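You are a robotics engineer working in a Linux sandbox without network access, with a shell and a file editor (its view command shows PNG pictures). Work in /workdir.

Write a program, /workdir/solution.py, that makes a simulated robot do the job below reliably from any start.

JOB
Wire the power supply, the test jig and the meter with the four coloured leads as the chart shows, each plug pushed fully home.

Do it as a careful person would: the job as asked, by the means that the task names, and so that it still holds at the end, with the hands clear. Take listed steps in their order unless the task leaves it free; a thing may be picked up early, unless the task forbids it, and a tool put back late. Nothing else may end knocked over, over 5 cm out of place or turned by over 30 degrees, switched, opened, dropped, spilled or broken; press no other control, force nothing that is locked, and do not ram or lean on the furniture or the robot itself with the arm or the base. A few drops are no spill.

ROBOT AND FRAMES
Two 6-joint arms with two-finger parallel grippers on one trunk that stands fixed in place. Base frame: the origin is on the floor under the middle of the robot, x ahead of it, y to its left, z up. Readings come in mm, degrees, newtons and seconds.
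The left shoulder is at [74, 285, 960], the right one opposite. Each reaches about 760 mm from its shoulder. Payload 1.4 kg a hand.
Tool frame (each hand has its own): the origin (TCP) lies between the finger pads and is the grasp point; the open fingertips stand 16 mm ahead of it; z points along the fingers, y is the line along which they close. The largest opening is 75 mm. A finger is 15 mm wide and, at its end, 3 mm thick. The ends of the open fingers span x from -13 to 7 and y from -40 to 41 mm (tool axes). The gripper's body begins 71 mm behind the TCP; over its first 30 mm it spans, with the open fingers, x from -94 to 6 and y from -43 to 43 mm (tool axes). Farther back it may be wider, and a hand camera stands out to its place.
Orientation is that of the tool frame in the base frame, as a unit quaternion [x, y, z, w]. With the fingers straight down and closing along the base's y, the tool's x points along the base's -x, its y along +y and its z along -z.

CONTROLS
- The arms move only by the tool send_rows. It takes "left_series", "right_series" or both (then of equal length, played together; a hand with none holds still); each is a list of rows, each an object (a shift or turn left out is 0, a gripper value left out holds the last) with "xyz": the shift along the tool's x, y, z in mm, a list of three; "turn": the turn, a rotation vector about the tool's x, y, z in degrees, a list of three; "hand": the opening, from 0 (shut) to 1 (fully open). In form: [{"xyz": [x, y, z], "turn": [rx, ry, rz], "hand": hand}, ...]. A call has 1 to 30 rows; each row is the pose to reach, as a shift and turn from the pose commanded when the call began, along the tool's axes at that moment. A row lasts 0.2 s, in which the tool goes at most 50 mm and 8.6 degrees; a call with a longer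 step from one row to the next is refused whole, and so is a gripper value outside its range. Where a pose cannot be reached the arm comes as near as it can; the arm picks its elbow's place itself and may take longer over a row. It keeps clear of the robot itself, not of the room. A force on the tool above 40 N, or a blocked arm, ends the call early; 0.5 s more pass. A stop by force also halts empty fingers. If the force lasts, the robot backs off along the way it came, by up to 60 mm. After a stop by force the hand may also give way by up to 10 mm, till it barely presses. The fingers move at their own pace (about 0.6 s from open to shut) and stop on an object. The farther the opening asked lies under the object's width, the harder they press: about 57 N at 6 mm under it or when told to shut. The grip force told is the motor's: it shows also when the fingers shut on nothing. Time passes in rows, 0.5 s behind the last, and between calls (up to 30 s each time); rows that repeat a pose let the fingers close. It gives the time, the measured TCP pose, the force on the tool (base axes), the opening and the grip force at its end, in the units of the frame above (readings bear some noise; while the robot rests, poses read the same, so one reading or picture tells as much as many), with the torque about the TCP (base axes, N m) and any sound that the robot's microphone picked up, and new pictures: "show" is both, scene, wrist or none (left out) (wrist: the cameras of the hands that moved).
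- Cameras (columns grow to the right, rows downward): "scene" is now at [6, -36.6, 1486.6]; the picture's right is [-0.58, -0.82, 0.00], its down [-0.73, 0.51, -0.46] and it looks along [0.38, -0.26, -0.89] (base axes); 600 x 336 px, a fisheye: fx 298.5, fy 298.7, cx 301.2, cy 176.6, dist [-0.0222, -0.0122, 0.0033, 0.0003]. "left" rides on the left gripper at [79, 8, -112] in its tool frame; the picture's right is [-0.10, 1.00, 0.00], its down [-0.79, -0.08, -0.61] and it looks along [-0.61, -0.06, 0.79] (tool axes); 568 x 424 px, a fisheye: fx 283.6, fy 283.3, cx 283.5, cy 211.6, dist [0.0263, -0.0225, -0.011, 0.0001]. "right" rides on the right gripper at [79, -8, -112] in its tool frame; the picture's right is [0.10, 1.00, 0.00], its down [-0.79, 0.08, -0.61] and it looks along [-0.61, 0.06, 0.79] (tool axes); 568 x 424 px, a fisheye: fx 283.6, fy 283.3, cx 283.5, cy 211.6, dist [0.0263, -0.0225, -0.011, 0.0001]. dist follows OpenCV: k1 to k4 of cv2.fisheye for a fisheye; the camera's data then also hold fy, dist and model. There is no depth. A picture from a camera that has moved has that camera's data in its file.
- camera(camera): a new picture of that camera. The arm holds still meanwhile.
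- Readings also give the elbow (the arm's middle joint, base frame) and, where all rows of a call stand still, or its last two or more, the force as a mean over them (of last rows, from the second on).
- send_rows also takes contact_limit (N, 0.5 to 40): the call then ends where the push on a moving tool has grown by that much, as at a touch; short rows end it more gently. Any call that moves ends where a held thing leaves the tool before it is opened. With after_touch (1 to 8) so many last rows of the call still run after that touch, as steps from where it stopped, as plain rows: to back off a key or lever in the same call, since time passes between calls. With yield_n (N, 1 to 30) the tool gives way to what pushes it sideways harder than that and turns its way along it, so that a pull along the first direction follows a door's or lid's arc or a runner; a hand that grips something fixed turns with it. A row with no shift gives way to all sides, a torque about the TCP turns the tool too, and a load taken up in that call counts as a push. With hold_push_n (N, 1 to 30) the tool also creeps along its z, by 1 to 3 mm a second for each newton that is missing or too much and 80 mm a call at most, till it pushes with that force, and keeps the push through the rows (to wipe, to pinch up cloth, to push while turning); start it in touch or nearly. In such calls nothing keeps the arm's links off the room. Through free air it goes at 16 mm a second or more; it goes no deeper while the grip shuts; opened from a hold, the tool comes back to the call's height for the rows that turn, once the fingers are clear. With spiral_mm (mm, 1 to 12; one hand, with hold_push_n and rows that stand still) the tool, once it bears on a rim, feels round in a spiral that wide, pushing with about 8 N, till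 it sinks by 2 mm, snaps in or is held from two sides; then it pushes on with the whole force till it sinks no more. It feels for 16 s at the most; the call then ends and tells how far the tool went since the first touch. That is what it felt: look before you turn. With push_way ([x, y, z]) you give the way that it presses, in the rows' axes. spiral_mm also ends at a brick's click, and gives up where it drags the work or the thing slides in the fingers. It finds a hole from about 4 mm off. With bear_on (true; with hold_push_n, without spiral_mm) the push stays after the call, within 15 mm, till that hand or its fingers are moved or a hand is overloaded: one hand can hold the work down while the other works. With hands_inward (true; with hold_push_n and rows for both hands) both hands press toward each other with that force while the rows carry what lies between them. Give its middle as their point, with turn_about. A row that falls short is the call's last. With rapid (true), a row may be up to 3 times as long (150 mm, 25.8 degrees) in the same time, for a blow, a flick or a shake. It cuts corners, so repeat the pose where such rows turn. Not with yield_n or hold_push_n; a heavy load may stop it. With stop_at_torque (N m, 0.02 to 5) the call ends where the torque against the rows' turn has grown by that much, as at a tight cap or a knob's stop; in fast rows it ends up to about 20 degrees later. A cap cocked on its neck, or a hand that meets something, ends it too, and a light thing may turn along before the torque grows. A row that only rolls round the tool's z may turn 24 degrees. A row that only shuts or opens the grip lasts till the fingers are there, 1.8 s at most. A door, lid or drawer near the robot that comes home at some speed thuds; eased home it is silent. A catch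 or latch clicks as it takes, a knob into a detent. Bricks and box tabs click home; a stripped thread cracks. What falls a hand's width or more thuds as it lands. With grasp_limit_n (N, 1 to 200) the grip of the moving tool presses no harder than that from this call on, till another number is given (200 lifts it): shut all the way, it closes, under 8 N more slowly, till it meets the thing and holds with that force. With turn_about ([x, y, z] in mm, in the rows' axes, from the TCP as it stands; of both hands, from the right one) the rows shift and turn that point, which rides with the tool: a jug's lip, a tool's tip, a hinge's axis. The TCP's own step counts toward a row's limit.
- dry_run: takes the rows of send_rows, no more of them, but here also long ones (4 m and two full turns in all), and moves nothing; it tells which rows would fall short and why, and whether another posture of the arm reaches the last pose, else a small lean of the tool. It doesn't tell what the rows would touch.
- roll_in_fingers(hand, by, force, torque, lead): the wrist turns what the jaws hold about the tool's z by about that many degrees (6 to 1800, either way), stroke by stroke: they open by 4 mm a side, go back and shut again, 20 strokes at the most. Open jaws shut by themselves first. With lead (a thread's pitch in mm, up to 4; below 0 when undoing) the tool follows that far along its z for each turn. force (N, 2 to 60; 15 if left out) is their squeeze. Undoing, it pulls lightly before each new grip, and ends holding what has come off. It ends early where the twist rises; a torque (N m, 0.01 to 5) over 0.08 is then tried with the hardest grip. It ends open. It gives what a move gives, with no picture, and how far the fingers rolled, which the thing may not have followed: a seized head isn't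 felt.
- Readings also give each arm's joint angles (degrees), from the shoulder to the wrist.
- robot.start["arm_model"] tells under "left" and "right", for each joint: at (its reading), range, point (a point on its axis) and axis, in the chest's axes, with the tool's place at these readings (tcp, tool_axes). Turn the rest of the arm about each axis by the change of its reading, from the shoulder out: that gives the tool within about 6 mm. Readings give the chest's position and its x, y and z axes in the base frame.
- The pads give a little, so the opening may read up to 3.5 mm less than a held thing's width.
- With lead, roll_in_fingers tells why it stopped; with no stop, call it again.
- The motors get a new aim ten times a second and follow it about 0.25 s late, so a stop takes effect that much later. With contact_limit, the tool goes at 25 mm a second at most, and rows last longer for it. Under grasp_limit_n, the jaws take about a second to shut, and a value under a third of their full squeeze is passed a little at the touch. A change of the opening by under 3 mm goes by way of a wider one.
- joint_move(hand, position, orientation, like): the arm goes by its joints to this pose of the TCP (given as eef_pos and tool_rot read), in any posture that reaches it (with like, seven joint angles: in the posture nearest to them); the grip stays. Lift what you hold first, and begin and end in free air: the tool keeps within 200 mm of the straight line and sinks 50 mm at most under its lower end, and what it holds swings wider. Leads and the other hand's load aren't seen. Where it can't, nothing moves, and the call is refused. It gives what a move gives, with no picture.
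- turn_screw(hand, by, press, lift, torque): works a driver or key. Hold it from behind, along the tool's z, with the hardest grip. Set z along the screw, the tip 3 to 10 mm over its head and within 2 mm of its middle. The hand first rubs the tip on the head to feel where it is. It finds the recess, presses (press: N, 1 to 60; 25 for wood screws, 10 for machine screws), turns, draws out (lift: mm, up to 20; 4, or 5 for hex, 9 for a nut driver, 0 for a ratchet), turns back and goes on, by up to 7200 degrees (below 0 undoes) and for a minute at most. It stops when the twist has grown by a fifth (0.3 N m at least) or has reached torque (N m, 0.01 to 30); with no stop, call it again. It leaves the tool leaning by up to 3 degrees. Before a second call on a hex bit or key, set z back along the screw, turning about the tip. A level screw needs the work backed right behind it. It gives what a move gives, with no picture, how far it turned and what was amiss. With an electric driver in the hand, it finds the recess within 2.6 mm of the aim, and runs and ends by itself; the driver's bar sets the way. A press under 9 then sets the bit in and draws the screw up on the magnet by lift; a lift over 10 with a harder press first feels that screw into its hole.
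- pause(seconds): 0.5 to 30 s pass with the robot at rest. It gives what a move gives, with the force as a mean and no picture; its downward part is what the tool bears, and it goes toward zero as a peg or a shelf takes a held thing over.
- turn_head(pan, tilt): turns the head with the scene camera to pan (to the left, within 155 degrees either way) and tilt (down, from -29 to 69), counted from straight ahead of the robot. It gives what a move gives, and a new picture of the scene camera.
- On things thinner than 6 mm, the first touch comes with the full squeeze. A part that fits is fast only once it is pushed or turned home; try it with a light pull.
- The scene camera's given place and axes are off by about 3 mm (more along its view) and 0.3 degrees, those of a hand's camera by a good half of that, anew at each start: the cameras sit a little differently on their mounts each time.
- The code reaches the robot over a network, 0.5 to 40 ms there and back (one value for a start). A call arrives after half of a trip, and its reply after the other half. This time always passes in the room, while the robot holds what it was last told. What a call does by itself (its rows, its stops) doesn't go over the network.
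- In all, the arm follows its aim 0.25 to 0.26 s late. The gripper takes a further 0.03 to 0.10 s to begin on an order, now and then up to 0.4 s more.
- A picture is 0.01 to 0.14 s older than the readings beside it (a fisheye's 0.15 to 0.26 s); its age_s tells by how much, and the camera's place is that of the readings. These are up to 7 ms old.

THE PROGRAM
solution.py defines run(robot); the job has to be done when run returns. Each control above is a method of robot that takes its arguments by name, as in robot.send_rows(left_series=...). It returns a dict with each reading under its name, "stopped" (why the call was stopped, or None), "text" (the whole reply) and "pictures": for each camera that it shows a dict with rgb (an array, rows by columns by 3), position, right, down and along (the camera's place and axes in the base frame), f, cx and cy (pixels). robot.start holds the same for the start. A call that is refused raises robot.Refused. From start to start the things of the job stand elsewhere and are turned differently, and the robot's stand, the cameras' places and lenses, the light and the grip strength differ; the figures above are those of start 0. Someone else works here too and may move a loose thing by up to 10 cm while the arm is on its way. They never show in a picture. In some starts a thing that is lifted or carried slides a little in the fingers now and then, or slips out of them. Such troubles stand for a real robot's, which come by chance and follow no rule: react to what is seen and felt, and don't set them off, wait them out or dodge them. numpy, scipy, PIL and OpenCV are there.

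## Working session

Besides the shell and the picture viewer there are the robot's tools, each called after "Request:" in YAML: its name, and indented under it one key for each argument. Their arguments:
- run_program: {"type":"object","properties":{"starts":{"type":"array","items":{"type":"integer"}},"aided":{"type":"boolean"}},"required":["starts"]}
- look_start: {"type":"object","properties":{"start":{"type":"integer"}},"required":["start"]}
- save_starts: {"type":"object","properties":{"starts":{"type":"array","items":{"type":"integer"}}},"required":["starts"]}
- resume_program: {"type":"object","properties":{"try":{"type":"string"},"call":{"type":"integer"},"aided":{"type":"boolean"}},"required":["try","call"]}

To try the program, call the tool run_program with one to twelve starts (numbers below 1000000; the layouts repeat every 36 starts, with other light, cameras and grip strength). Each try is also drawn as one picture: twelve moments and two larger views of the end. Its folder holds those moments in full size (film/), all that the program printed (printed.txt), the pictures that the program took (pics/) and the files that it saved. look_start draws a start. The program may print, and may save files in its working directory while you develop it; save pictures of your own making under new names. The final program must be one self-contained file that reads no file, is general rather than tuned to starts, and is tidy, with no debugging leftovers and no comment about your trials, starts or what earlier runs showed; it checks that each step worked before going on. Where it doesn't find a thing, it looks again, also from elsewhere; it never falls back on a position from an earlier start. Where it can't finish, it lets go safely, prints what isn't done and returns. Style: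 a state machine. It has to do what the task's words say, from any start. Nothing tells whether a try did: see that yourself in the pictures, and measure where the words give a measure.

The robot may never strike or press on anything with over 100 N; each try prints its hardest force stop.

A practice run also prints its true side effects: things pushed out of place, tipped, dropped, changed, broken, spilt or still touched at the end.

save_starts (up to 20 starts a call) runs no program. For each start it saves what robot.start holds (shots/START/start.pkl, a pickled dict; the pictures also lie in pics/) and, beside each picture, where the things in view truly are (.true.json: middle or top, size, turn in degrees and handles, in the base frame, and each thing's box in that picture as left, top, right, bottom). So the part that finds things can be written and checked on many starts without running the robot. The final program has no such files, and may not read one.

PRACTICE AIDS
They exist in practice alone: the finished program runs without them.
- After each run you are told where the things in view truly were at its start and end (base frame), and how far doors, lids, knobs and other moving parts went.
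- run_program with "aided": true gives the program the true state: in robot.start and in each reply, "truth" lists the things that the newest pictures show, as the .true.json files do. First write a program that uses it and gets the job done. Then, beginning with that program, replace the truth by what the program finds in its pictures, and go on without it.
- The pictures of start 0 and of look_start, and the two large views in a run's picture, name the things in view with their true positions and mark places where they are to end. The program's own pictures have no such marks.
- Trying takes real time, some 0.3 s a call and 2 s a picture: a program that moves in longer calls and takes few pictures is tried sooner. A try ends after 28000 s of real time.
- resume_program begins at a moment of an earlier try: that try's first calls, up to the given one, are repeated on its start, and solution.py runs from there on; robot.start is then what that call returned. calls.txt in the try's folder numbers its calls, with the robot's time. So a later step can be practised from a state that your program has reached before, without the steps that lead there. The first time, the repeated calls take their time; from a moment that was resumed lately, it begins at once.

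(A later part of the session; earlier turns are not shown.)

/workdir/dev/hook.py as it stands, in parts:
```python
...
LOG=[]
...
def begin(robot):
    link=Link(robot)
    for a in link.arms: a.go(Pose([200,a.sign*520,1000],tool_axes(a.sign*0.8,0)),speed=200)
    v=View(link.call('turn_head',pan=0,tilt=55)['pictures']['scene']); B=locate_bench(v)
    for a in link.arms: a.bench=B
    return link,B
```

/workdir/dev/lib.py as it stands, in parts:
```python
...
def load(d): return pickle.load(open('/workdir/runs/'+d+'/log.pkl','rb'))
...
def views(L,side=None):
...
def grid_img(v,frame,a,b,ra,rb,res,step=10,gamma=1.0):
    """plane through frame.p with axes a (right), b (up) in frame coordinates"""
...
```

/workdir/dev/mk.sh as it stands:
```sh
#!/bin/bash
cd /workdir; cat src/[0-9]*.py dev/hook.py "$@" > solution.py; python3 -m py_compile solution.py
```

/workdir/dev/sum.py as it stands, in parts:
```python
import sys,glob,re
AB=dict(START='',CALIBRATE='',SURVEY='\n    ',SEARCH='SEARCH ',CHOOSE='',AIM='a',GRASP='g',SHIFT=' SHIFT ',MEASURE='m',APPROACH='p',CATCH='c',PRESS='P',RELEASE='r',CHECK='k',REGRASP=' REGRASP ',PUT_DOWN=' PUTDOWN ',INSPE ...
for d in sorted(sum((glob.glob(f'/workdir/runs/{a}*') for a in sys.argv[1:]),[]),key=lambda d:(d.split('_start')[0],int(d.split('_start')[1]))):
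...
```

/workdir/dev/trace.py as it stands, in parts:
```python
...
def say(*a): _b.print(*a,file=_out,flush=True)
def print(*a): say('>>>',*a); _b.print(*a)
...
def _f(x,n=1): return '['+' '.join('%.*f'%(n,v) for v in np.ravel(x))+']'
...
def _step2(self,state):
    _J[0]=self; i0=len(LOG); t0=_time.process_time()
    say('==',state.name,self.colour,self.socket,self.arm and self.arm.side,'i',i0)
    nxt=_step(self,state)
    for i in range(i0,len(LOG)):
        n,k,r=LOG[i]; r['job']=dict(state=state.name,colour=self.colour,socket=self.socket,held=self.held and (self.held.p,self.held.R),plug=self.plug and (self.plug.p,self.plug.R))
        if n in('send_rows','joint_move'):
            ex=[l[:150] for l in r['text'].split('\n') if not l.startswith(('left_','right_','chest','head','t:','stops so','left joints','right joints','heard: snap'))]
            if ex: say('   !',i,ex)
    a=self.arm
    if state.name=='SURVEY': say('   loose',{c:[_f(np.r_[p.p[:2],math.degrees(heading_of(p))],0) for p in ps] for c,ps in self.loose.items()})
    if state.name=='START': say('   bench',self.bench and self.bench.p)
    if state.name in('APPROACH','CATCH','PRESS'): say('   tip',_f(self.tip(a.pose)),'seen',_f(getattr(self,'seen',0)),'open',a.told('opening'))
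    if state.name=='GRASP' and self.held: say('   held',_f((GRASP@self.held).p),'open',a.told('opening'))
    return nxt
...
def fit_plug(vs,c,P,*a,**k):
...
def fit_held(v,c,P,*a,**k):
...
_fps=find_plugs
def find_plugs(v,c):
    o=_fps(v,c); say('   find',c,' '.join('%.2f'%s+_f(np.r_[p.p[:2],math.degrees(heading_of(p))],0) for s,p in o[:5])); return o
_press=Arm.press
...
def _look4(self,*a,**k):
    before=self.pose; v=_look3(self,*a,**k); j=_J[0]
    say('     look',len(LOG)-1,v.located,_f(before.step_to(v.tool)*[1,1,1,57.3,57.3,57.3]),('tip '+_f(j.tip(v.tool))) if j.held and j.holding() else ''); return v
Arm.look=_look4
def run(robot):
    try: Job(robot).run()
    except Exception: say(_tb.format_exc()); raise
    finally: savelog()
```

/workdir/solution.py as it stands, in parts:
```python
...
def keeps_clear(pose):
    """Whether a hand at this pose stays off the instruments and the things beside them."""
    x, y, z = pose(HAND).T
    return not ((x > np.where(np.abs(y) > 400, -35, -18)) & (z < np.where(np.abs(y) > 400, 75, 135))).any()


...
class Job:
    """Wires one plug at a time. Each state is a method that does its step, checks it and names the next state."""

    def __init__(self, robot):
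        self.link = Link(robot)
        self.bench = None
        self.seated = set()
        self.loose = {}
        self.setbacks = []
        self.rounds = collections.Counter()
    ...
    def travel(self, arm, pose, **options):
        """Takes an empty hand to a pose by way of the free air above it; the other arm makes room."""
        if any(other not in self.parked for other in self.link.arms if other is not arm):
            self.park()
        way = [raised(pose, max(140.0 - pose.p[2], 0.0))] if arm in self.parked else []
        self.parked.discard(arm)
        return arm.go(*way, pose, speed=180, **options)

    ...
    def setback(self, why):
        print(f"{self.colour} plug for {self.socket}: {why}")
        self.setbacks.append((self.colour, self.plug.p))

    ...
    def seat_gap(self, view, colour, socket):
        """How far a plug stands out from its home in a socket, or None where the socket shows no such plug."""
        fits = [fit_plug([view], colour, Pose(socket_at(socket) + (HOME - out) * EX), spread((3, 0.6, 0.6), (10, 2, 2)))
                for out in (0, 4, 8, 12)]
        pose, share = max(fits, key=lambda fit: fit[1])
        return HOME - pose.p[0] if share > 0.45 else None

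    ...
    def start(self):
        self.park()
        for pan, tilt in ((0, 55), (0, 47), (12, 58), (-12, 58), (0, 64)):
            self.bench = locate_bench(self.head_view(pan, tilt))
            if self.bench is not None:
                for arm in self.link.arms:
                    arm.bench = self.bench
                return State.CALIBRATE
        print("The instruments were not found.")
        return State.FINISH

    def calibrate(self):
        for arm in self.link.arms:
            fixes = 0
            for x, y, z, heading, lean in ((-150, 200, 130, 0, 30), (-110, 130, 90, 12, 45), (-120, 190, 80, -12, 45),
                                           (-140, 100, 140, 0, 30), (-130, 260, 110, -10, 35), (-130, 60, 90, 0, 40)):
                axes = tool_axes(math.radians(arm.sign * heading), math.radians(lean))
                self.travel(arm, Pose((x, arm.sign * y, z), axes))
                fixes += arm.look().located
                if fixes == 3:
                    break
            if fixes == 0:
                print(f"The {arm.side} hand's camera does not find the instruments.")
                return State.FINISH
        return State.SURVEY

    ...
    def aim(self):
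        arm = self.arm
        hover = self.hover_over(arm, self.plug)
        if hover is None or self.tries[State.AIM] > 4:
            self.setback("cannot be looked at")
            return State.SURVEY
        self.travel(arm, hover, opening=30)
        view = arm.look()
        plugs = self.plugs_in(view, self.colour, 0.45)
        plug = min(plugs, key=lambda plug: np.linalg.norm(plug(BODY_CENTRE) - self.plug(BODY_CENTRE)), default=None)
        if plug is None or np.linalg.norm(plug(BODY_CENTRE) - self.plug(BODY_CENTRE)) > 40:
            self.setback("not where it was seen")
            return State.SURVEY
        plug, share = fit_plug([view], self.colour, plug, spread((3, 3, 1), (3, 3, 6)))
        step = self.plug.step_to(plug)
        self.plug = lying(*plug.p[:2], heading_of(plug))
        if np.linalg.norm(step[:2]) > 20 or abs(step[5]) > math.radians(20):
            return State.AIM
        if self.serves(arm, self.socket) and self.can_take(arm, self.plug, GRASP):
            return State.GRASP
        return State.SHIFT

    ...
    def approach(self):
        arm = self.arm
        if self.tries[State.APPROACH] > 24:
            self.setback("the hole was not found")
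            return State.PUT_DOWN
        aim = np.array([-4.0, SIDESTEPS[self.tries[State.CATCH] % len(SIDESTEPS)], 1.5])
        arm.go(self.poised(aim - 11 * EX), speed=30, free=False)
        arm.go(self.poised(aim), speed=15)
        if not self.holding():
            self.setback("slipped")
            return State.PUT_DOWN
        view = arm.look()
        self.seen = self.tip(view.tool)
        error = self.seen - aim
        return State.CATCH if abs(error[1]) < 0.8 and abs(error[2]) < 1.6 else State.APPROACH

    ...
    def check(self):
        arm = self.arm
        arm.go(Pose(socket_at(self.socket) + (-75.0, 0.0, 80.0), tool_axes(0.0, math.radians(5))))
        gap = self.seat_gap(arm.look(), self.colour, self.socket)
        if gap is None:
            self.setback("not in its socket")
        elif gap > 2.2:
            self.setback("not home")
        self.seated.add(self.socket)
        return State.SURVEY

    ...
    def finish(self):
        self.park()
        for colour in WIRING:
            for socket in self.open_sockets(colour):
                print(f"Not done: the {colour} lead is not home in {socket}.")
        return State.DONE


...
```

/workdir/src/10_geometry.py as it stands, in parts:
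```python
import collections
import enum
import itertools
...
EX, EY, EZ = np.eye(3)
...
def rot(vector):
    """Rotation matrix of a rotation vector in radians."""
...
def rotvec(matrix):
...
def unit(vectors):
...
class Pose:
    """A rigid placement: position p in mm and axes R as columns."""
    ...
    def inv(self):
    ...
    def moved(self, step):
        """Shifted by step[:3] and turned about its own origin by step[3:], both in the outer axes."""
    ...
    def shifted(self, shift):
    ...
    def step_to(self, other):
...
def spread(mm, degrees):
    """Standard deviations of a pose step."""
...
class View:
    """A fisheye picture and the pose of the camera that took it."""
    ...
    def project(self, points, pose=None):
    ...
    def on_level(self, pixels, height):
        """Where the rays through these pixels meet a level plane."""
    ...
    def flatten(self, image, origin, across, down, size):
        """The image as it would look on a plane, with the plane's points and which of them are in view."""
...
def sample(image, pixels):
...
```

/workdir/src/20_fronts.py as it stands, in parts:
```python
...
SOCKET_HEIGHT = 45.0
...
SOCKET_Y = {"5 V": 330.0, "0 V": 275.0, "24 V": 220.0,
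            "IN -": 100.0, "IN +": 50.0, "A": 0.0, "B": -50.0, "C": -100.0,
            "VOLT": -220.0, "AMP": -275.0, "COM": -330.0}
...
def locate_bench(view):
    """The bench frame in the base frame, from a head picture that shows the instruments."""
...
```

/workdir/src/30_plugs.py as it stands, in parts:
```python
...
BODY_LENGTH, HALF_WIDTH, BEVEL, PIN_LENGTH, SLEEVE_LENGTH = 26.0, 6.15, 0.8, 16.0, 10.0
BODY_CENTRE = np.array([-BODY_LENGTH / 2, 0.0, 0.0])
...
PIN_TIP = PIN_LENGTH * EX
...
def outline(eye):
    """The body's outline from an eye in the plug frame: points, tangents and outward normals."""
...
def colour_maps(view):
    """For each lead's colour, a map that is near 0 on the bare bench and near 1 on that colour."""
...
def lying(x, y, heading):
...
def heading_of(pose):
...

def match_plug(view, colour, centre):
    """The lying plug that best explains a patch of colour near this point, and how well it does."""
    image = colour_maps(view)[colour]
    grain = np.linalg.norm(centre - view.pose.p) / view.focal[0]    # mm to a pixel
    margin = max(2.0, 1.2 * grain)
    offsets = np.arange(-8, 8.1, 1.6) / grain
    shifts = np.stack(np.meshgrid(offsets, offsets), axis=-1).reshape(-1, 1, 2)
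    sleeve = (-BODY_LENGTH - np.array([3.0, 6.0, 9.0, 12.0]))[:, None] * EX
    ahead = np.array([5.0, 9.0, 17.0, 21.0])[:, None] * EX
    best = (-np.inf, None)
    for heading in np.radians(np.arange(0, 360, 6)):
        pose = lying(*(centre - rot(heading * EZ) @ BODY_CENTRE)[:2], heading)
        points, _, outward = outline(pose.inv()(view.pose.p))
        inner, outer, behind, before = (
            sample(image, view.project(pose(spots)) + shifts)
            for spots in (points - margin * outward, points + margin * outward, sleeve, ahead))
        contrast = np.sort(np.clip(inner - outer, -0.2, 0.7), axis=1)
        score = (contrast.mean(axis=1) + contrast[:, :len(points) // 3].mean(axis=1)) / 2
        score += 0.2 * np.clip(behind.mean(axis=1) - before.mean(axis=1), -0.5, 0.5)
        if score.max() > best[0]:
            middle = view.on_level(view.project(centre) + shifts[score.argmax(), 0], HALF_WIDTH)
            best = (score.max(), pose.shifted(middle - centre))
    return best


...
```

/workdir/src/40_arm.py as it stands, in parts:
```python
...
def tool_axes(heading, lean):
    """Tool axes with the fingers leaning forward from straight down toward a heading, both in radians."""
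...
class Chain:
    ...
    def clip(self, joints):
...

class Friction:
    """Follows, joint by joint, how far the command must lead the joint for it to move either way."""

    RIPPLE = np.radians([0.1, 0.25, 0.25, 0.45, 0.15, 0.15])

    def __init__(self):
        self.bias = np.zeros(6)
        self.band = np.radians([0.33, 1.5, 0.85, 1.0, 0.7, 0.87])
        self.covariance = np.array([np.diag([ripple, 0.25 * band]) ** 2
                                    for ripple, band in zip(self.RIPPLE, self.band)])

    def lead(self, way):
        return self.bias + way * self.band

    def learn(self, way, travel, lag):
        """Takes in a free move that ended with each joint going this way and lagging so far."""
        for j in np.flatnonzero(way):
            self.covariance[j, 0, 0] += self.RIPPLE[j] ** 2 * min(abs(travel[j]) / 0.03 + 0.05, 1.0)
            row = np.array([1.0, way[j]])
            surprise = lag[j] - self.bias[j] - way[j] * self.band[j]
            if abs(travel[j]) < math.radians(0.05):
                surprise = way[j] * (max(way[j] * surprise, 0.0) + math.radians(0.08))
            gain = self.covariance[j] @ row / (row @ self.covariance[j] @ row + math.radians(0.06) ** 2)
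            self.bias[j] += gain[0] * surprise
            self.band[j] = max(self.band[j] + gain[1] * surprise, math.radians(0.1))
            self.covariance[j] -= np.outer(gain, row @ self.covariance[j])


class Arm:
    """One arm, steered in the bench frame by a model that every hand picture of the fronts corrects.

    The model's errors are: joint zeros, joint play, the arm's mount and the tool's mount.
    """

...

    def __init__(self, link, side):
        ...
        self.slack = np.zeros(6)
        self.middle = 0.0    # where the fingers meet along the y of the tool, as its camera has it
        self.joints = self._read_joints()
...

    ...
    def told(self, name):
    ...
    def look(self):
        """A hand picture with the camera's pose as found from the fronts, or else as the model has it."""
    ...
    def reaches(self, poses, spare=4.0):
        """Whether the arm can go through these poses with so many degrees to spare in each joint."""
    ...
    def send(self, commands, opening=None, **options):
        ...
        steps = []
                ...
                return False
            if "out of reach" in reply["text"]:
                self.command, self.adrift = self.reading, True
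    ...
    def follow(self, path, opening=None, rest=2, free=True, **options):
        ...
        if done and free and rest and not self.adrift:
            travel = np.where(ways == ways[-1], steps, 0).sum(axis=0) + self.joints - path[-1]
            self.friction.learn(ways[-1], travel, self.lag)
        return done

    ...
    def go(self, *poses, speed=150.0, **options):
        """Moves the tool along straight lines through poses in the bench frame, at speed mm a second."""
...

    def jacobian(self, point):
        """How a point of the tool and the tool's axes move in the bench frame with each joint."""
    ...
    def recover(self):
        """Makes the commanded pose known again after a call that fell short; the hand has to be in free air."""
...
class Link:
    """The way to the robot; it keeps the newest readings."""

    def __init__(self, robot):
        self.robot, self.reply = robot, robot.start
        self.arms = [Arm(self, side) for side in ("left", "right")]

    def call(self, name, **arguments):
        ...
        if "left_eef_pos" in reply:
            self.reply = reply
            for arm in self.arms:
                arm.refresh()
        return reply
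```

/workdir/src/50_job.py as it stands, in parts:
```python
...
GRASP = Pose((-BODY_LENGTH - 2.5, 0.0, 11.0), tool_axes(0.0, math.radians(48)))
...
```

View /workdir/v/a.png

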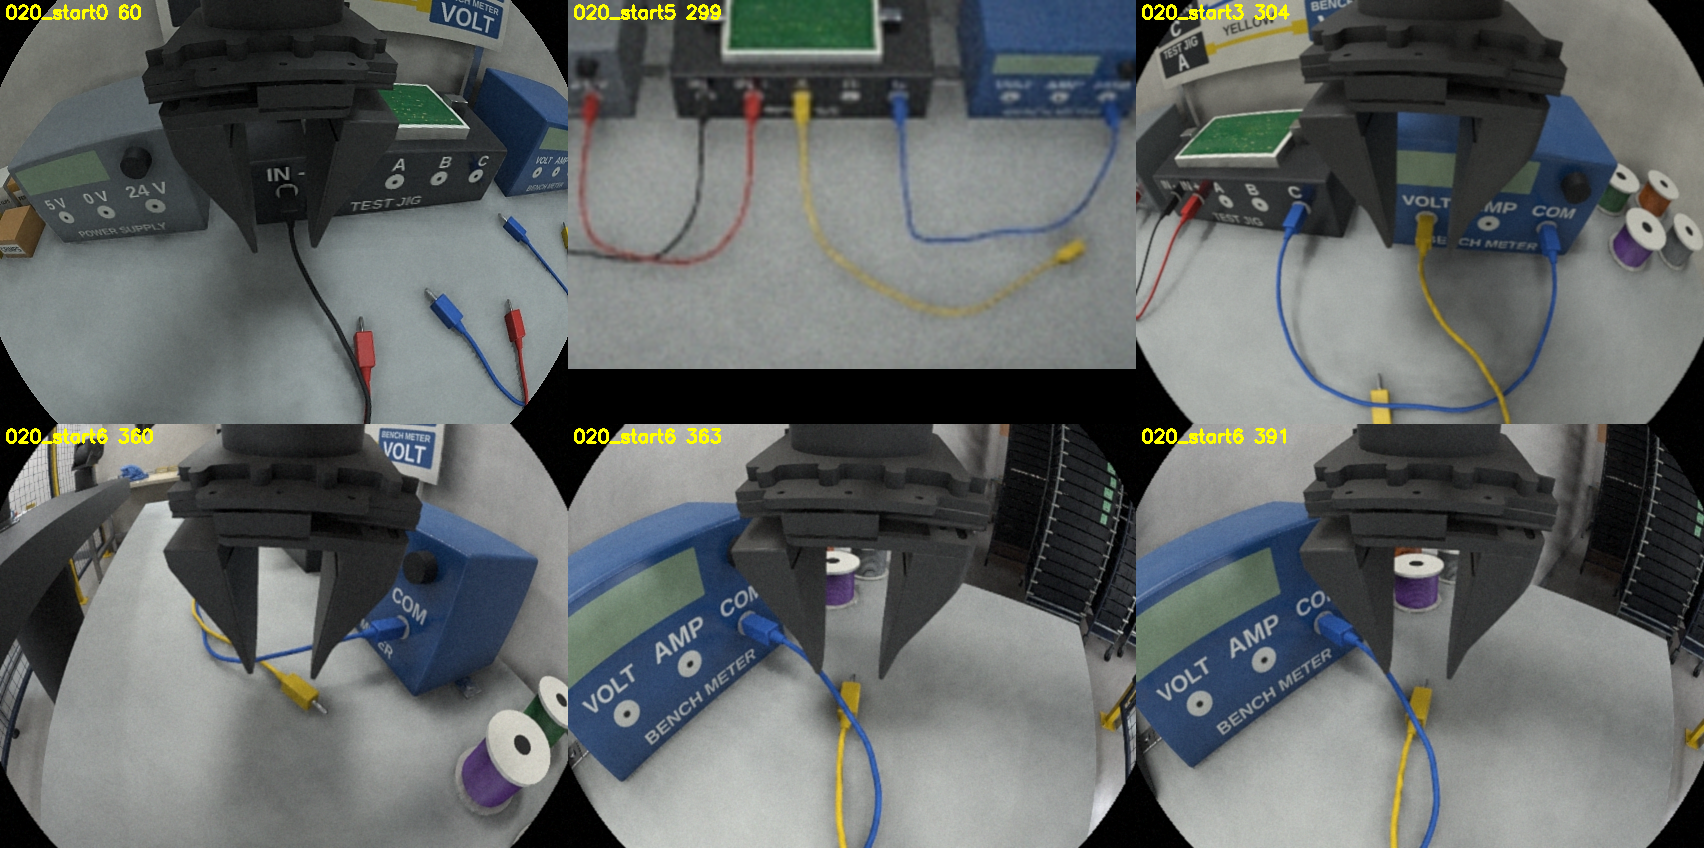

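```bash
cd /workdir && grep -h "snap" runs/020*/trace.txt | grep " F " | awk '{print $2}' | sort | uniq -c; python3 - <<'E'
exec(open('dev/lib.py').read())
rows=[]
for d in sorted(glob.glob('runs/020_*')):
    L=load(d[5:]); out=[]
    for i,(n,k,r) in enumerate(L):
        j=r.get('job')
        if j and j['state']=='MEASURE' and n=='camera' and L[i-2][2]['job']['state']=='GRASP':
            H=GRASP@Pose(*j['held']); g=L[i-2][2]['job']; H0=GRASP@Pose(*g['held']); sd=k['camera']
            out.append('%s x%.1f z%.1f/%.1f f%.0f'%(sd[0],H.p[0],H0.p[2],H.p[2],L[i-4][2][sd+'_ft_force'][2]))
    print(d[5:],' | '.join(out))
L=load('020_start0'); V=views(L)
a=[v for v in V if v.i in (109,118,5)]
ims=[]
for x in (150,200,250):
    ims.append(np.hstack([grid_img(v,Pose((x,0,0)),-EY,EZ,(-260,260),(100,420),1.3,step=50) for v in a]))
cv2.imwrite('v/a.png',np.vstack(ims))
E
```

```text
      2 12
     25 14
     10 16
      6 18
020_start0 l x-0.7 z-0.6/-0.3 f3 | l x-6.7 z-6.7/-3.9 f4 | l x0.8 z0.3/0.5 f3 | l x-1.2 z-0.6/-0.7 f3 | r x-0.5 z-0.1/1.5 f3 | r x-2.7 z-3.0/-2.1 f3 | r x-3.2 z-3.4/-3.2 f4 | r x-2.7 z-2.6/-2.3 f6 | r x-1.1 z-1.1/-0.7 f4
020_start2 l x-0.6 z-0.8/-0.3 f4 | l x-1.9 z-1.2/-0.8 f5 | l x-0.5 z-1.3/-1.5 f5 | l x-1.4 z-2.0/-1.4 f4 | r x-7.3 z-5.0/-5.1 f5 | r x-7.6 z-7.0/-5.9 f3 | r x0.3 z0.8/2.8 f7 | r x-0.7 z-2.9/-3.1 f3
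020_start3 l x-3.5 z-2.4/-2.2 f6 | l x-2.9 z-2.2/-2.2 f4 | l x-4.0 z-2.7/-2.6 f4 | l x-3.2 z-2.3/-1.5 f5 | r x-2.5 z-1.7/-2.5 f4 | r x-2.7 z-3.1/-3.4 f4 | r x-3.9 z-2.1/-2.1 f5
020_start4 l x-3.7 z-1.7/-2.2 f6 | l x-2.3 z-1.1/-0.1 f4 | l x-2.5 z-0.9/-0.4 f4 | r x-1.6 z-0.3/0.7 f5 | r x-4.5 z-2.9/-2.4 f5 | r x-2.6 z-3.0/-2.2 f4 | r x-2.7 z-1.3/-1.2 f5 | r x-2.2 z-2.4/-2.4 f4
020_start5 l x-3.1 z-1.0/-1.6 f6 | l x-0.4 z-0.8/-0.8 f4 | l x-1.4 z-0.1/-0.3 f4 | l x-6.3 z-5.0/-2.3 f5 | r x-5.4 z-4.9/-5.6 f4 | r x-6.1 z-5.7/-6.5 f4 | r x-4.5 z-2.5/-3.6 f4 | r x-0.6 z-1.8/-2.7 f4
020_start6 l x-3.9 z-1.3/-2.0 f5 | l x-0.5 z-2.8/-2.5 f5 | l x-1.3 z-1.6/-0.8 f4 | r x0.5 z-1.9/-1.4 f4 | r x-1.1 z-0.3/-0.6 f5 | r x-2.2 z-2.5/-2.5 f4 | r x-1.6 z-1.1/-1.2 f4 | r x-7.9 z-7.2/-2.0 f6
```

View /workdir/v/a.png

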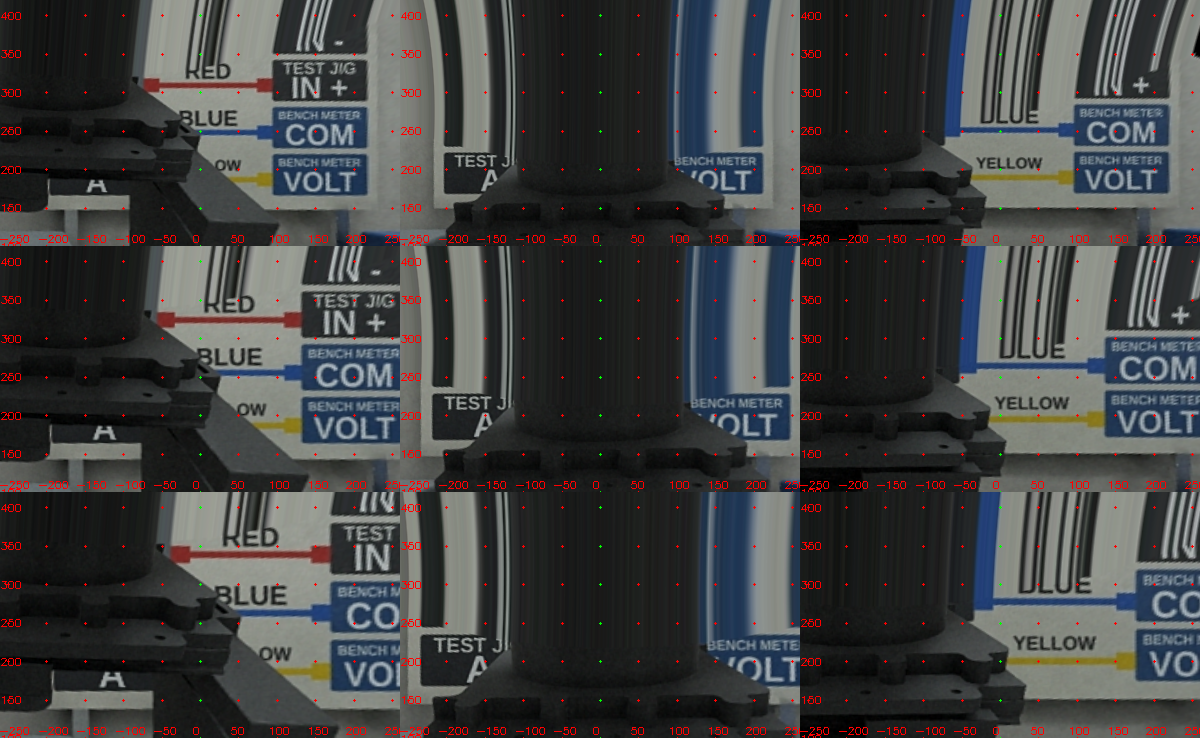

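```bash
cd /workdir && python3 - <<'E'
p='src/40_arm.py'; s=open(p).read()
a=s.index("class Friction:"); b=s.index("class Arm:")
s=s[:a]+'''class Friction:
    """Estimates, joint by joint, how far the command must lead the joint for it to move either way."""

    GAIN = 0.04

    def __init__(self):
        self.bias = np.radians([0.0, -0.2, -0.2, -0.12, 0.0, 0.0])
        self.band = np.radians([0.38, 1.38, 0.98, 0.9, 0.75, 0.66])

    def lead(self, ways):
        return self.bias + ways * self.band

    def learn(self, ways, lag):
        """Takes in the lag after a free move that ended with the joints going these ways."""
        surprise = np.abs(ways) * np.clip(lag - self.lead(ways), -0.5 * self.band, 0.5 * self.band)
        self.bias = self.bias + self.GAIN * surprise
        self.band = self.band + self.GAIN * surprise * ways


'''+s[b:]
s=s.replace('''            travel = np.where(ways == ways[-1], steps, 0).sum(axis=0) + self.joints - path[-1]
            self.friction.learn(ways[-1], travel, self.lag)
''','''            travel = np.where(ways == ways[-1], steps, 0).sum(axis=0)
            self.friction.learn(ways[-1] * (np.abs(travel) > math.radians(0.5)), self.lag)
''')
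s=s.replace('''    def jacobian(self, point):''','''    def lower_to(self, goal, tolerance=(2.5, 1.8, 1.8), tries=4):
        """Comes down onto a pose; after a miss it rises a little and comes down again with the miss allowed for."""
        allowance, ahead = np.zeros(3), unit(np.cross(goal.R[:, 1], EZ))
        for attempt in range(tries):
            if attempt:
                self.go(goal.shifted(allowance + 12 * EZ), speed=30, free=False)
            self.go(goal.shifted(allowance), speed=25, free=False)
            miss = self.pose.p - goal.p
            if (np.abs([miss @ ahead, miss @ goal.R[:, 1], miss[2]]) < tolerance).all():
                return True
            allowance = np.clip(allowance - 0.6 * miss, (-5, -5, -2.5), 5)
        return False

    def jacobian(self, point):''')
s=s.replace("self.middle = 0.0    #","self.middle = None    #")
s=s.replace('''        self.robot, self.reply = robot, robot.start
''','''        self.robot, self.reply = robot, robot.start
        self.sounds = ""
''').replace('''            self.reply = reply
            for arm''','''            self.reply = reply
            self.sounds += str(reply.get("heard") or "")
            for arm''').replace("it keeps the newest readings.","it keeps the newest readings and the sounds heard.")
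open(p,'w').write(s)

p='src/30_plugs.py'; s=open(p).read()
a=s.index("def match_plug")
s=s[:a]+'''def lead_map(view, spared=None):
    """Where a picture shows any lead but the spared one."""
    maps = dict(colour_maps(view))
    maps["black"] = cv2.morphologyEx(maps["black"], cv2.MORPH_TOPHAT, np.ones((19, 19), np.uint8))
    shown = np.max([image for colour, image in maps.items() if colour != spared], axis=0) > 0.33
    if spared is not None:
        others = np.max([image for colour, image in maps.items() if colour not in (spared, "black")], axis=0) > 0.33
        own = ((maps[spared] > 0.33) & ~(others & (spared == "black"))).astype(np.uint8)
        shown &= cv2.dilate(own, np.ones((5, 5), np.uint8)) == 0
    return shown.astype(np.float32)


def lanes(rear, front, inner, outer):
    """Points, one to each square millimetre, on two strips on either side of a plug's axis."""
    return np.array([(x, side * y, 0.0) for x in np.arange(rear, front) for y in np.arange(inner, outer)
                     for side in (-1, 1)])


def match_plug(view, colour, centre, hidden):
    """The lying plug that best explains a patch of colour near this point, and how well it does."""
    image = np.clip(colour_maps(view)[colour], -0.1 - (colour == "black"), None)
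    grain = np.linalg.norm(centre - view.pose.p) / view.focal[0]    # mm to a pixel
    margin = max(2.0, 1.2 * grain)
    offsets = np.arange(-12, 12.1, 2.0) / grain
    shifts = np.stack(np.meshgrid(offsets, offsets), axis=-1).reshape(-1, 1, 2)
    sleeve = (-BODY_LENGTH - np.array([3.0, 6.0, 9.0, 12.0, 16.0, 20.0]))[:, None] * EX
    ahead = np.array([5.0, 9.0, 19.0, 22.0, 25.0])[:, None] * EX
    best = (-np.inf, None)
    for heading in np.radians(np.arange(0, 360, 7.5)):
        pose = lying(*(centre - rot(heading * EZ) @ BODY_CENTRE)[:2], heading)
        points, _, outward = outline(pose.inv()(view.pose.p))
        inner, outer, behind, before = (view.project(pose(spots)) + shifts for spots in
                                        (points - margin * outward, points + margin * outward, sleeve, ahead))
        contrast = np.clip(sample(image, inner) - sample(image, outer), -0.2, 0.7)
        contrast = np.sort(np.where(sample(hidden, inner) > 0.5, np.maximum(contrast, 0.25), contrast), axis=1)
        score = (contrast.mean(axis=1) + contrast[:, :len(points) // 3].mean(axis=1)) / 2
        score += 0.2 * np.clip(sample(image, behind).mean(axis=1) - sample(image, before).mean(axis=1), -0.5, 0.5)
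        if score.max() > best[0]:
            middle = view.on_level(view.project(centre) + shifts[score.argmax(), 0], HALF_WIDTH)
            best = (score.max(), pose.shifted(middle - centre))
    return best


def on_bench(points, bench):
    """Whether these points lie on the free part of the bench, before the instruments and the things beside them."""
    x, y = points[..., 0], np.abs(points[..., 1])
    return (bench(points)[..., 0] > 215) & (y < 640) & (x < np.where(y > 410, -45, -8))


def find_plugs(view, colour, bench):
    """The plugs of one colour that lie on the bench in a picture, each with its score, the clearest first."""
    pitch = 1.5
    flat, points, seen = view.flatten(colour_maps(view)[colour], (10, 750, HALF_WIDTH), -pitch * EY, -pitch * EX,
                                      (1000, 270))
    radius = pitch * np.hypot(*np.mgrid[-18:19, -18:19])
    core, around = (cv2.filter2D(np.maximum(flat, -0.1), -1, (mask / mask.sum()).astype(np.float32))
                    for mask in (radius < 6.1, (radius > 20) & (radius < 27)))
    blob = core - around
    peaks = (blob == cv2.dilate(blob, np.ones((13, 13)))) & (blob > 0.18) & seen & on_bench(points, bench)
    centres = points[peaks][np.argsort(-blob[peaks])][:10]
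    hidden = lead_map(view, colour)
    found = []
    for score, pose in sorted((match_plug(view, colour, centre, hidden) for centre in centres), key=lambda m: -m[0]):
        centre = pose(BODY_CENTRE)
        if on_bench(centre, bench) and all(np.linalg.norm(centre - other(BODY_CENTRE)) > 18 for _, other in found):
            found.append((score, pose))
    return found


'''
open(p,'w').write(s)
E
cat > src/50_job.py <<'E'
# --------------------------------------------------------------------------- the job

WIRING = {"black": ("0 V", "IN -"), "red": ("24 V", "IN +"), "blue": ("C", "COM"), "yellow": ("A", "VOLT")}
UNDER_KNOBS = ("24 V", "COM")
HOME = -2.0           # where the front of a plug's body stands when the plug is home
LEAD_SPAN = 270.0     # how far a plug may be set down from the socket that holds its twin
GRIP = Pose((-BODY_LENGTH - 1.5, 0.0, 10.8), tool_axes(0.0, math.radians(48)))    # the tool in the plug's frame
PINCH_PLACES = ((-13.0, HALF_WIDTH), (-6.0, HALF_WIDTH), (-20.0, HALF_WIDTH),     # along the plug, and its half width
                (-36.0, 3.5), (-47.0, 2.5), (-58.0, 2.5), (10.0, 2.0))
PINCH_AXES = [(heading, math.radians(lean)) for lean in (10, -12, 28) for heading in (0.0, math.pi)]
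BESIDE_PLUG, AROUND_PLUG = lanes(-44, 14, 9.5, 14.5), lanes(-52, 20, 0.5, 22)
HAND = np.array([(x, side * y, z) for side in (-1, 1) for x, y, z in (
    (7, 15, 16), (-13, 15, 10), (-35, 22, -14), (-58, 30, -38), (-94, 43, -71), (-94, 43, -101), (-45, 43, -71),
    (6, 43, -71), (50, 28, -100), (100, 32, -100), (100, 32, -135), (-35, 35, -210), (35, 35, -210))], float)
SIDESTEPS = (0.0, 0.0, 0.0, 0.8, -0.8, 0.0, 1.5, -1.5)


def socket_at(name):
    return np.array([0.0, SOCKET_Y[name], SOCKET_HEIGHT])


def raised(pose, height):
    return pose.shifted(height * EZ)


def overhead(x, y):
    """The tool's pose from which its camera looks steeply down on a point of the bench."""
    return Pose((min(x + 18.0, -5.0), y, 150.0), tool_axes(0.0, math.radians(-10)))


def pinch_at(along, heading, lean):
    """A steep grip with the fingertips at the bench, in the plug's frame."""
    return Pose((along, 0.0, 7 * abs(math.sin(lean)) - HALF_WIDTH), tool_axes(heading, lean)) @ Pose(-16 * EZ)


def keeps_clear(pose):
    """Whether a hand at this pose stays off the instruments and the things beside them."""
    x, y, z = pose(HAND).T
    beside = np.abs(y) > 400
    return not ((x > np.where(beside, -35, -20)) & (z < np.where(beside, 75, 135))).any()


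class State(enum.Enum):
    (START, CALIBRATE, SURVEY, SEARCH, CHOOSE, AIM, SHIFT, GRASP, MEASURE, APPROACH, CATCH, PRESS, WITHDRAW, PUT_DOWN,
     RELEASE, CHECK, REGRASP, INSPECT, FINISH, DONE) = range(20)


class Job:
    """Wires one plug at a time. Each state is a method that does its step, checks it and names the next state."""

    def __init__(self, robot):
        self.link = Link(robot)
        self.bench = None
        self.parked = set()
        self.seated = set()
        self.loose = {}
        self.setbacks = []
        self.rounds = collections.Counter()    # visits of each state in all
        self.tries = collections.Counter()     # and for the plug in hand
        self.colour = self.socket = self.arm = self.plug = self.view = self.mouth = self.held = None
        self.allowance = self.seen = np.zeros(3)

    def run(self):
        state = State.START
        while state is not State.DONE:
            state = self.step(state)

    def step(self, state):
        self.rounds[state] += 1
        self.tries[state] += 1
        return getattr(self, state.name.lower())()

    # ---- helpers

    def open_sockets(self, colour):
        return [name for name in WIRING[colour] if name not in self.seated]

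    def setback(self, why):
        print(f"{self.colour} plug for {self.socket}: {why}")
        self.setbacks.append((self.colour, self.plug(BODY_CENTRE)))

    def setbacks_at(self, colour, plug):
        return sum(other == colour and np.linalg.norm(place - plug(BODY_CENTRE)) < 30 for other, place in self.setbacks)

    def arms_by_side(self, point):
        return sorted(self.link.arms, key=lambda arm: -arm.sign * self.bench(point)[1])

    def park(self, arms):
        for arm in arms:
            if arm not in self.parked:
                rest = arm.bench.inv() @ Pose((200.0, arm.sign * 520.0, 1000.0), tool_axes(arm.sign * 0.8, 0.0))
                climb = rest.p[2] - 110 - arm.pose.p[2]
                if climb > 10:
                    arm.go(raised(arm.pose, climb))
                arm.go(rest, speed=200)
                arm.recover()
                self.parked.add(arm)

    def travel(self, arm, pose, **options):
        """Takes an empty hand to a pose by way of the free air above it; the other arm makes room."""
        self.park(other for other in self.link.arms if other is not arm)
        way = [raised(end, 110 - end.p[2]) for end in (arm.pose, pose) if end.p[2] < 70]
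        self.parked.discard(arm)
        done = arm.go(*way, pose, speed=180, **options)
        arm.recover()
        return done

    def look_down(self, point, arms):
        """A picture from above a point, by the first of these arms that gets there."""
        for arm in arms:
            for forward in (0.0, 30.0, 60.0):
                pose = overhead(point[0] + forward, point[1])
                if arm.reaches([pose]) and self.travel(arm, pose, opening=26):
                    return arm, arm.look()
        return None, None

    def head_view(self, pan=0.0, tilt=55.0):
        return View(self.link.call("turn_head", pan=pan, tilt=tilt)["pictures"]["scene"])

    def plugs_in(self, view, colour, least):
        return [plug for score, plug in find_plugs(view, colour, self.bench) if score > least]

    def mouth_for(self, arm):
        """The socket's frame as this arm serves it, rolled to keep the hand off a knob, or None if it cannot."""
        outward = np.sign(arm.sign * 285.0 - self.bench(socket_at(self.socket))[1] + 0.1)
        for roll in (-42 * outward, 42 * outward) if self.socket in UNDER_KNOBS else (0,):
            mouth = Pose(socket_at(self.socket), rot(math.radians(roll) * EX))
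            if arm.reaches([mouth @ GRIP.shifted((-70.0, 0.0, 50.0)), mouth @ GRIP.shifted(20 * EX)]):
                return mouth
        return None

    def can_take(self, arm, plug, spare=4.0):
        poses = [raised(plug @ GRIP, height) for height in (90, 45, 0)]
        return all(map(keeps_clear, poses)) and arm.reaches(poses, spare)

    def clutter(self, leads, pose, points):
        """How many of these points about a plug's pose are under some lead in the last picture from above."""
        return sample(leads, self.view.project(pose(points))).sum()

    def holding(self):
        return abs(self.arm.told("opening") - 2 * HALF_WIDTH) < 1.5

    def poised(self, tip):
        """The tool's pose that puts the held pin's tip at this place in the socket's frame."""
        return self.mouth @ Pose(np.asarray(tip) - PIN_TIP) @ self.held.inv()

    def tip(self, tool):
        """Where the held pin's tip is in the socket's frame."""
        return (self.mouth.inv() @ tool @ self.held)(PIN_TIP)

    def lean_on(self, force, advance):
        return self.arm.press(self.held(PIN_TIP), force, advance, self.poised(np.zeros(3)).R)

    def seat_gap(self, view, colour, socket):
        """How far a plug stands out from its home in a socket, or None where the socket shows no such plug."""
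        fits = [fit_plug([view], colour, Pose(socket_at(socket) + (HOME - out) * EX), spread((3, 1, 0.5), (10, 2, 2)))
                for out in (0, 4, 8, 12)]
        pose, share = max(fits, key=lambda fit: fit[1])
        return HOME - pose.p[0] if share > 0.35 else None

    # ---- states: getting the bearings

    def start(self):
        self.park(self.link.arms)
        for pan, tilt in ((0, 55), (0, 47), (12, 58), (-12, 58), (0, 64)):
            self.bench = locate_bench(self.head_view(pan, tilt))
            if self.bench is not None:
                for arm in self.link.arms:
                    arm.bench = self.bench
                return State.CALIBRATE
        print("The instruments were not found.")
        return State.FINISH

    def calibrate(self):
        for arm in self.link.arms:
            fixes = 0
            for x, y, z, heading, lean in ((-150, 200, 130, 0, 30), (-110, 130, 90, 12, 45), (-120, 190, 80, -12, 45),
                                           (-140, 100, 140, 0, 30), (-130, 260, 110, -10, 35), (-130, 60, 90, 0, 40)):
                axes = tool_axes(math.radians(arm.sign * heading), math.radians(lean))
                self.travel(arm, Pose((x, arm.sign * y, z), axes))
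                fixes += arm.look().located
                if fixes == 3:
                    break
            if fixes == 0:
                print(f"The {arm.side} hand's camera does not find the instruments.")
                return State.FINISH
        return State.SURVEY

    def survey(self):
        colours = [colour for colour in WIRING if self.open_sockets(colour)]
        if not colours:
            return State.INSPECT
        if self.rounds[State.SURVEY] > 30:
            return State.FINISH
        self.park(self.link.arms)
        view = self.head_view()
        view.pose = self.bench.inv() @ view.told
        self.loose = {}
        for colour in colours:
            plugs = [plug for plug in self.plugs_in(view, colour, 0.28) if self.setbacks_at(colour, plug) < 4]
            self.loose[colour] = plugs[:len(self.open_sockets(colour))]
        return State.CHOOSE if any(self.loose.values()) else State.SEARCH

    def search(self):
        if self.rounds[State.SEARCH] > 4:
            return State.FINISH
        colours = [colour for colour in WIRING if self.open_sockets(colour)]
        middle = np.mean([SOCKET_Y[name] for colour in colours for name in WIRING[colour]])
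        places = [np.array([x, y, 0.0]) for x in (-60, -150, -240) for y in (-480, -290, -100, 100, 290, 480)]
        for place in sorted(places, key=lambda place: abs(place[1] - middle)):
            _, view = self.look_down(place, self.arms_by_side(place))
            if view is not None:
                self.loose = {colour: self.plugs_in(view, colour, 0.42)[:1] for colour in colours}
                if any(self.loose.values()):
                    return State.CHOOSE
        return State.SURVEY

    def choose(self):
        options = []
        for colour, plugs in self.loose.items():
            sockets = self.open_sockets(colour)
            plugs = sorted(plugs, key=lambda plug: -plug.p[1])
            if len(plugs) == 1:
                sockets = sorted(sockets, key=lambda name: abs(SOCKET_Y[name] - plugs[0].p[1]))
            for plug, socket in zip(plugs, sockets):
                span = max((np.linalg.norm(twin.p - socket_at(socket)) for twin in plugs if twin is not plug), default=0)
                cost = list(WIRING).index(colour) - span / 1000 - 5 * (len(sockets) == 1)
                options.append((cost + 4 * self.setbacks_at(colour, plug), colour, socket, plug))
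        _, self.colour, self.socket, self.plug = min(options, key=lambda option: option[0])
        self.arm = self.arms_by_side((self.plug.p + socket_at(self.socket)) / 2)[0]
        self.tries.clear()
        return State.AIM

    # ---- states: taking a plug

    def aim(self):
        centre = self.plug(BODY_CENTRE)
        arms = sorted(self.link.arms, key=lambda arm: arm is not self.arm)
        arm, self.view = self.look_down(centre, arms) if self.tries[State.AIM] <= 8 else (None, None)
        if arm is None:
            self.setback("not reached")
            return State.SURVEY
        plugs = [plug for plug in self.plugs_in(self.view, self.colour, 0.33)
                 if np.linalg.norm(plug(BODY_CENTRE) - centre) < 70]
        if not plugs:
            self.setback("not where it was seen")
            return State.SURVEY
        plug, _ = fit_plug([self.view], self.colour, plugs[0], spread((3, 3, 0.7), (3, 3, 6)))
        self.plug = lying(*plug.p[:2], heading_of(plug))
        if np.linalg.norm(self.plug(BODY_CENTRE) - centre) > 30:
            return State.AIM
        covered = self.clutter(lead_map(self.view), self.plug, BESIDE_PLUG) > 14
        if covered and self.tries[State.SHIFT] < 3:
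            return State.SHIFT
        for self.arm in arms:
            self.mouth = self.mouth_for(self.arm)
            if self.mouth is not None and self.can_take(self.arm, self.plug):
                return State.GRASP if self.arm is arm or self.tries[State.AIM] > 5 else State.AIM
        self.arm = arm
        return State.SHIFT

    def shifts(self):
        """Ways to bring the plug to a better place, the best first: where to pinch it, how high to lift, where to."""
        plug, leads, others = self.plug, lead_map(self.view), lead_map(self.view, self.colour)
        covered = self.clutter(leads, plug, BESIDE_PLUG) > 14
        if covered:
            spots = [plug @ Pose((x, y, 0.0)) for x in (-65, -45, -20, 0, 20, 45, 65) for y in (-40, -20, 0, 20, 40)]
        else:
            spots = [lying(x, y, heading) for x in (-60, -85, -110, -135, -160)
                     for y in plug.p[1] + np.arange(-150, 151, 30) for heading in np.radians(np.arange(-80, 81, 20))]
        anchors = [socket_at(name) for name in WIRING[self.colour] if name in self.seated]
        limit = max([LEAD_SPAN] + [np.linalg.norm(plug.p - anchor) + 20 for anchor in anchors])
        options = []
        for spot in spots:
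            if all(np.linalg.norm(spot.p - anchor) < limit for anchor in anchors) and \
                    on_bench(spot([[25, 0, 0], [-60, 0, 0]]), self.bench).all():
                step = plug.step_to(spot)
                cost = self.clutter(others, spot, AROUND_PLUG) + 0.2 * np.linalg.norm(step[:2]) + 15 * abs(step[5])
                cost += 8 * abs(heading_of(spot)) + 0.5 * max(360 - self.bench(spot.p)[0], 0)
                for along, half in PINCH_PLACES:
                    fingers = lanes(along - 10, along + 10, half + 3, half + 11)
                    risk = 3 * self.clutter(leads, plug, fingers) + 12 * (half < HALF_WIDTH) + 0.1 * abs(along + 13)
                    if covered:
                        risk += sum(self.clutter(others, plug.moved(share * step), fingers) for share in (0.3, 0.6, 1))
                    options.append((cost + risk, along, half, spot))
        return covered, [option[1:] for option in sorted(options, key=lambda option: option[0])]

    def shift(self):
        covered, options = self.shifts()
        lift = 2.0 if covered else 45.0
        takers = [arm for arm in self.link.arms if self.mouth_for(arm) is not None]
        takeable = functools.cache(lambda spot: covered or any(self.can_take(arm, spot, 9.0) for arm in takers))
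        pinchable = functools.cache(lambda arm, along, axes: keeps_clear(self.plug @ pinch_at(along, *axes)) and
                                    arm.reaches([raised(self.plug @ pinch_at(along, *axes), up) for up in (70, 0)]))
        arms = sorted(self.link.arms, key=lambda arm: arm is not self.arm)
        for (along, half, spot), arm, axes in itertools.product(options, arms, PINCH_AXES):
            begin, end = self.plug @ pinch_at(along, *axes), spot @ pinch_at(along, *axes)
            if keeps_clear(end) and takeable(spot) and pinchable(arm, along, axes) and \
                    arm.reaches([raised(begin, lift), raised(end, lift), end]):
                break
        else:
            self.setback("out of reach")
            return State.SURVEY
        self.travel(arm, raised(begin, 18), opening=2 * half + 12)
        arm.lower_to(begin)
        arm.grip(0, rows=6)
        if arm.told("opening") > 1.0:
            arm.go(raised(begin, lift), raised(end, lift), raised(end, 1.0), speed=70, free=False)
            self.plug = spot
        arm.grip(2 * half + 12)
        arm.go(raised(arm.pose, 60), speed=80, free=False)
        return State.AIM

    def grasp(self):
        arm = self.arm
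        grip, opening = Pose(-(arm.middle or 0.0) * EY) @ GRIP, 27 if arm.middle is None else 21
        self.travel(arm, raised(self.plug @ grip, 18), opening=opening)
        plug, share = fit_plug([arm.look()], self.colour, self.plug, spread((1.0, 3, 2), (2, 2, 3)), (7, 4, 2))
        if share < 0.4:
            return State.AIM
        self.plug = lying(*plug.p[:2], heading_of(plug))
        arm.lower_to(raised(self.plug @ grip, np.clip(plug.p[2] - HALF_WIDTH, -1.5, 2.5)))
        arm.grip(0, rows=6)
        x, _, z = (GRIP @ arm.pose.inv() @ plug).p
        if not self.holding() or abs(x) > 7 or z < -7:
            self.setback("not caught well")
            arm.grip(opening)
            arm.go(raised(arm.pose, 60), speed=80, free=False)
            return State.AIM if self.tries[State.GRASP] < 2 else State.SURVEY
        self.held = GRIP.inv() @ Pose((x, arm.middle or 0.0, z))
        arm.go(raised(arm.pose, 60), speed=60, free=False)
        return State.MEASURE

    # ---- states: plugging it in

    def measure(self):
        arm = self.arm
        nose_down = Pose(socket_at(self.socket) + (-100.0, 0.0, 8.0), rot(math.radians(28) * EY))
        stand = nose_down @ Pose(-PIN_TIP) @ self.held.inv()
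        if not (self.holding() and arm.go(raised(stand, 15), stand, speed=100) and self.holding()):
            self.setback("slipped")
            return State.PUT_DOWN
        view = arm.look()
        pose, clarity, _ = fit_held(view, self.colour, view.tool @ self.held, np.array([1.5, 1.5, 3.5]))
        self.held = view.tool.inv() @ pose
        arm.middle = self.held.p[1]
        arm.go(self.poised((-35.0, 0.0, 1.5)), speed=80)
        arm.look()
        self.allowance = np.zeros(3)
        return State.APPROACH

    def approach(self):
        arm = self.arm
        if self.tries[State.APPROACH] > 20:
            self.setback("the hole was not found")
            return State.PUT_DOWN
        aim = np.array([-4.5, SIDESTEPS[self.tries[State.CATCH] % len(SIDESTEPS)], 1.5])
        done = arm.go(self.poised(aim + self.allowance - 11 * EX), speed=30, free=False)
        if not (done and arm.go(self.poised(aim + self.allowance), speed=15) and self.holding()):
            self.setback("slipped")
            return State.PUT_DOWN
        self.seen = self.tip(arm.look().tool)
        miss = self.seen - aim
        if abs(miss[1]) < 0.8 and abs(miss[2]) < 1.6:
            return State.CATCH
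        self.allowance = np.clip(self.allowance - 0.5 * miss, -3, 3)
        return State.APPROACH

    def catch(self):
        arm = self.arm
        arm.go(self.poised((6.0, *(self.seen + self.allowance)[1:])), speed=10, free=False)
        if self.holding() and self.tip(arm.pose)[2] > -2.2:
            return State.PRESS
        return State.WITHDRAW

    def press(self):
        self.link.sounds = ""
        for force in (3, 6, 8, 10, 12, 14, 16, 18, 20, 22):
            pushed = self.lean_on(force, 2.0)
            tip = self.tip(self.arm.pose)
            if "snap" in self.link.sounds or not pushed or tip[2] < -3.5 or (force >= 10 and tip[0] < 6):
                break
        self.lean_on(0.0, 0.0)
        return State.RELEASE if "snap" in self.link.sounds else State.WITHDRAW

    def withdraw(self):
        arm = self.arm
        deep = self.tip(arm.pose)[0] > 7
        for force in range(-3, -19, -3):
            if not self.holding() or self.tip(arm.pose)[0] < 5:
                break
            self.lean_on(force, -2.0)
        if not self.holding():
            return State.RELEASE
        if self.tip(arm.pose)[0] > 7:
            return State.RELEASE
        arm.go(self.poised((-30.0, 0.0, 1.5)), speed=30, free=False)
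        if deep or self.tries[State.CATCH] >= len(SIDESTEPS):
            self.setback("would not go home")
            return State.PUT_DOWN
        return State.APPROACH if self.tries[State.CATCH] % 2 else State.MEASURE

    def put_down(self):
        arm = self.arm
        if arm.told("opening") > 2:
            x, y, _ = (arm.pose @ self.held).p
            spot = lying(min(x, -80.0), y, 0.0) @ self.held.inv()
            arm.go(raised(spot, SOCKET_HEIGHT), raised(spot, 1.5), speed=60, free=False)
        arm.grip(28)
        arm.go(arm.pose.shifted((-10.0, 0.0, 70.0)), speed=80, free=False)
        return State.SURVEY

    def release(self):
        arm = self.arm
        arm.grip(28)
        arm.go(*(arm.pose.shifted(self.mouth.R @ way) for way in ((-20, 0, 14), (-35, 0, 70))), speed=60, free=False)
        return State.CHECK

    def check(self):
        _, view = self.look_down(socket_at(self.socket) - 30 * EX, [self.arm])
        gap = self.seat_gap(view, self.colour, self.socket)
        if gap is None:
            self.setback("not in its socket")
        elif gap > 2.5:
            self.setback("not home")
        self.seated.add(self.socket)
        return State.SURVEY

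    def regrasp(self):
        return State.SURVEY

    def inspect(self):
        for y in (248, 75, -50, -275):
            place = np.array([-30.0, y, 0.0])
            _, view = self.look_down(place, self.arms_by_side(place))
            for colour, sockets in WIRING.items():
                for socket in sockets:
                    if abs(SOCKET_Y[socket] - y) < 60:
                        self.seat_gap(view, colour, socket)
        return State.FINISH

    def finish(self):
        self.park(self.link.arms)
        for colour in WIRING:
            for socket in self.open_sockets(colour):
                print(f"Not done: the {colour} lead is not home in {socket}.")
        return State.DONE


def run(robot):
    Job(robot).run()
E
sed -i 's/^import enum$/import enum\nimport functools/' src/10_geometry.py
python3 - <<'E'
p='/workdir/dev/trace.py'; s=open(p).read()
s=s.replace("def find_plugs(v,c):\n    o=_fps(v,c)","def find_plugs(v,c,b):\n    o=_fps(v,c,b)")
s=s.replace("if state.name=='GRASP' and self.held: say('   held',_f((GRASP@self.held).p)","if state.name=='GRASP' and self.held: say('   held',_f((GRIP@self.held).p)")
s=s.replace("if j.held and j.holding() else","if j.held and j.mouth and j.holding() else")
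s=s.replace("    if state.name=='START'","    if state.name=='AIM' and self.view is not None: say('   clutter %.0f'%self.clutter(lead_map(self.view),self.plug,BESIDE_PLUG),'roll',self.mouth and round(math.degrees(rotvec(self.mouth.R)[0])))\n    if state.name=='SHIFT': say('   shifted to',_f(np.r_[self.plug.p[:2],math.degrees(heading_of(self.plug))],0))\n    if state.name=='START'")
s=s.replace("def run(robot):",'''_sg=Job.seat_gap
def _sg2(self,v,c,s):
    global say
    keep=say; got=[]; say=lambda *a:got.append(a[-3]); g=_sg(self,v,c,s); say=keep; say('   gap',c,s,g if g is None else round(g,1),got,v.located); return g
Job.seat_gap=_sg2
_lt=Arm.lower_to
def _lt2(self,goal,*a,**k):
    i=len(LOG); ok=_lt(self,goal,*a,**k); say('   lower',ok,len(LOG)-i,_f(self.pose.p-goal.p)); return ok
Arm.lower_to=_lt2
def run(robot):''')
open(p,'w').write(s)
p='/workdir/dev/sum.py'; s=open(p).read()
s=s.replace("PUT_DOWN=' PUTDOWN '","PUT_DOWN=' PUTDOWN ',WITHDRAW='W'")
open(p,'w').write(s)
E
dev/mk.sh dev/trace.py; rm -f runs/00[2-9]*/log.pkl runs/01[0-8]*/log.pkl.none
```

```text
(no output)
```

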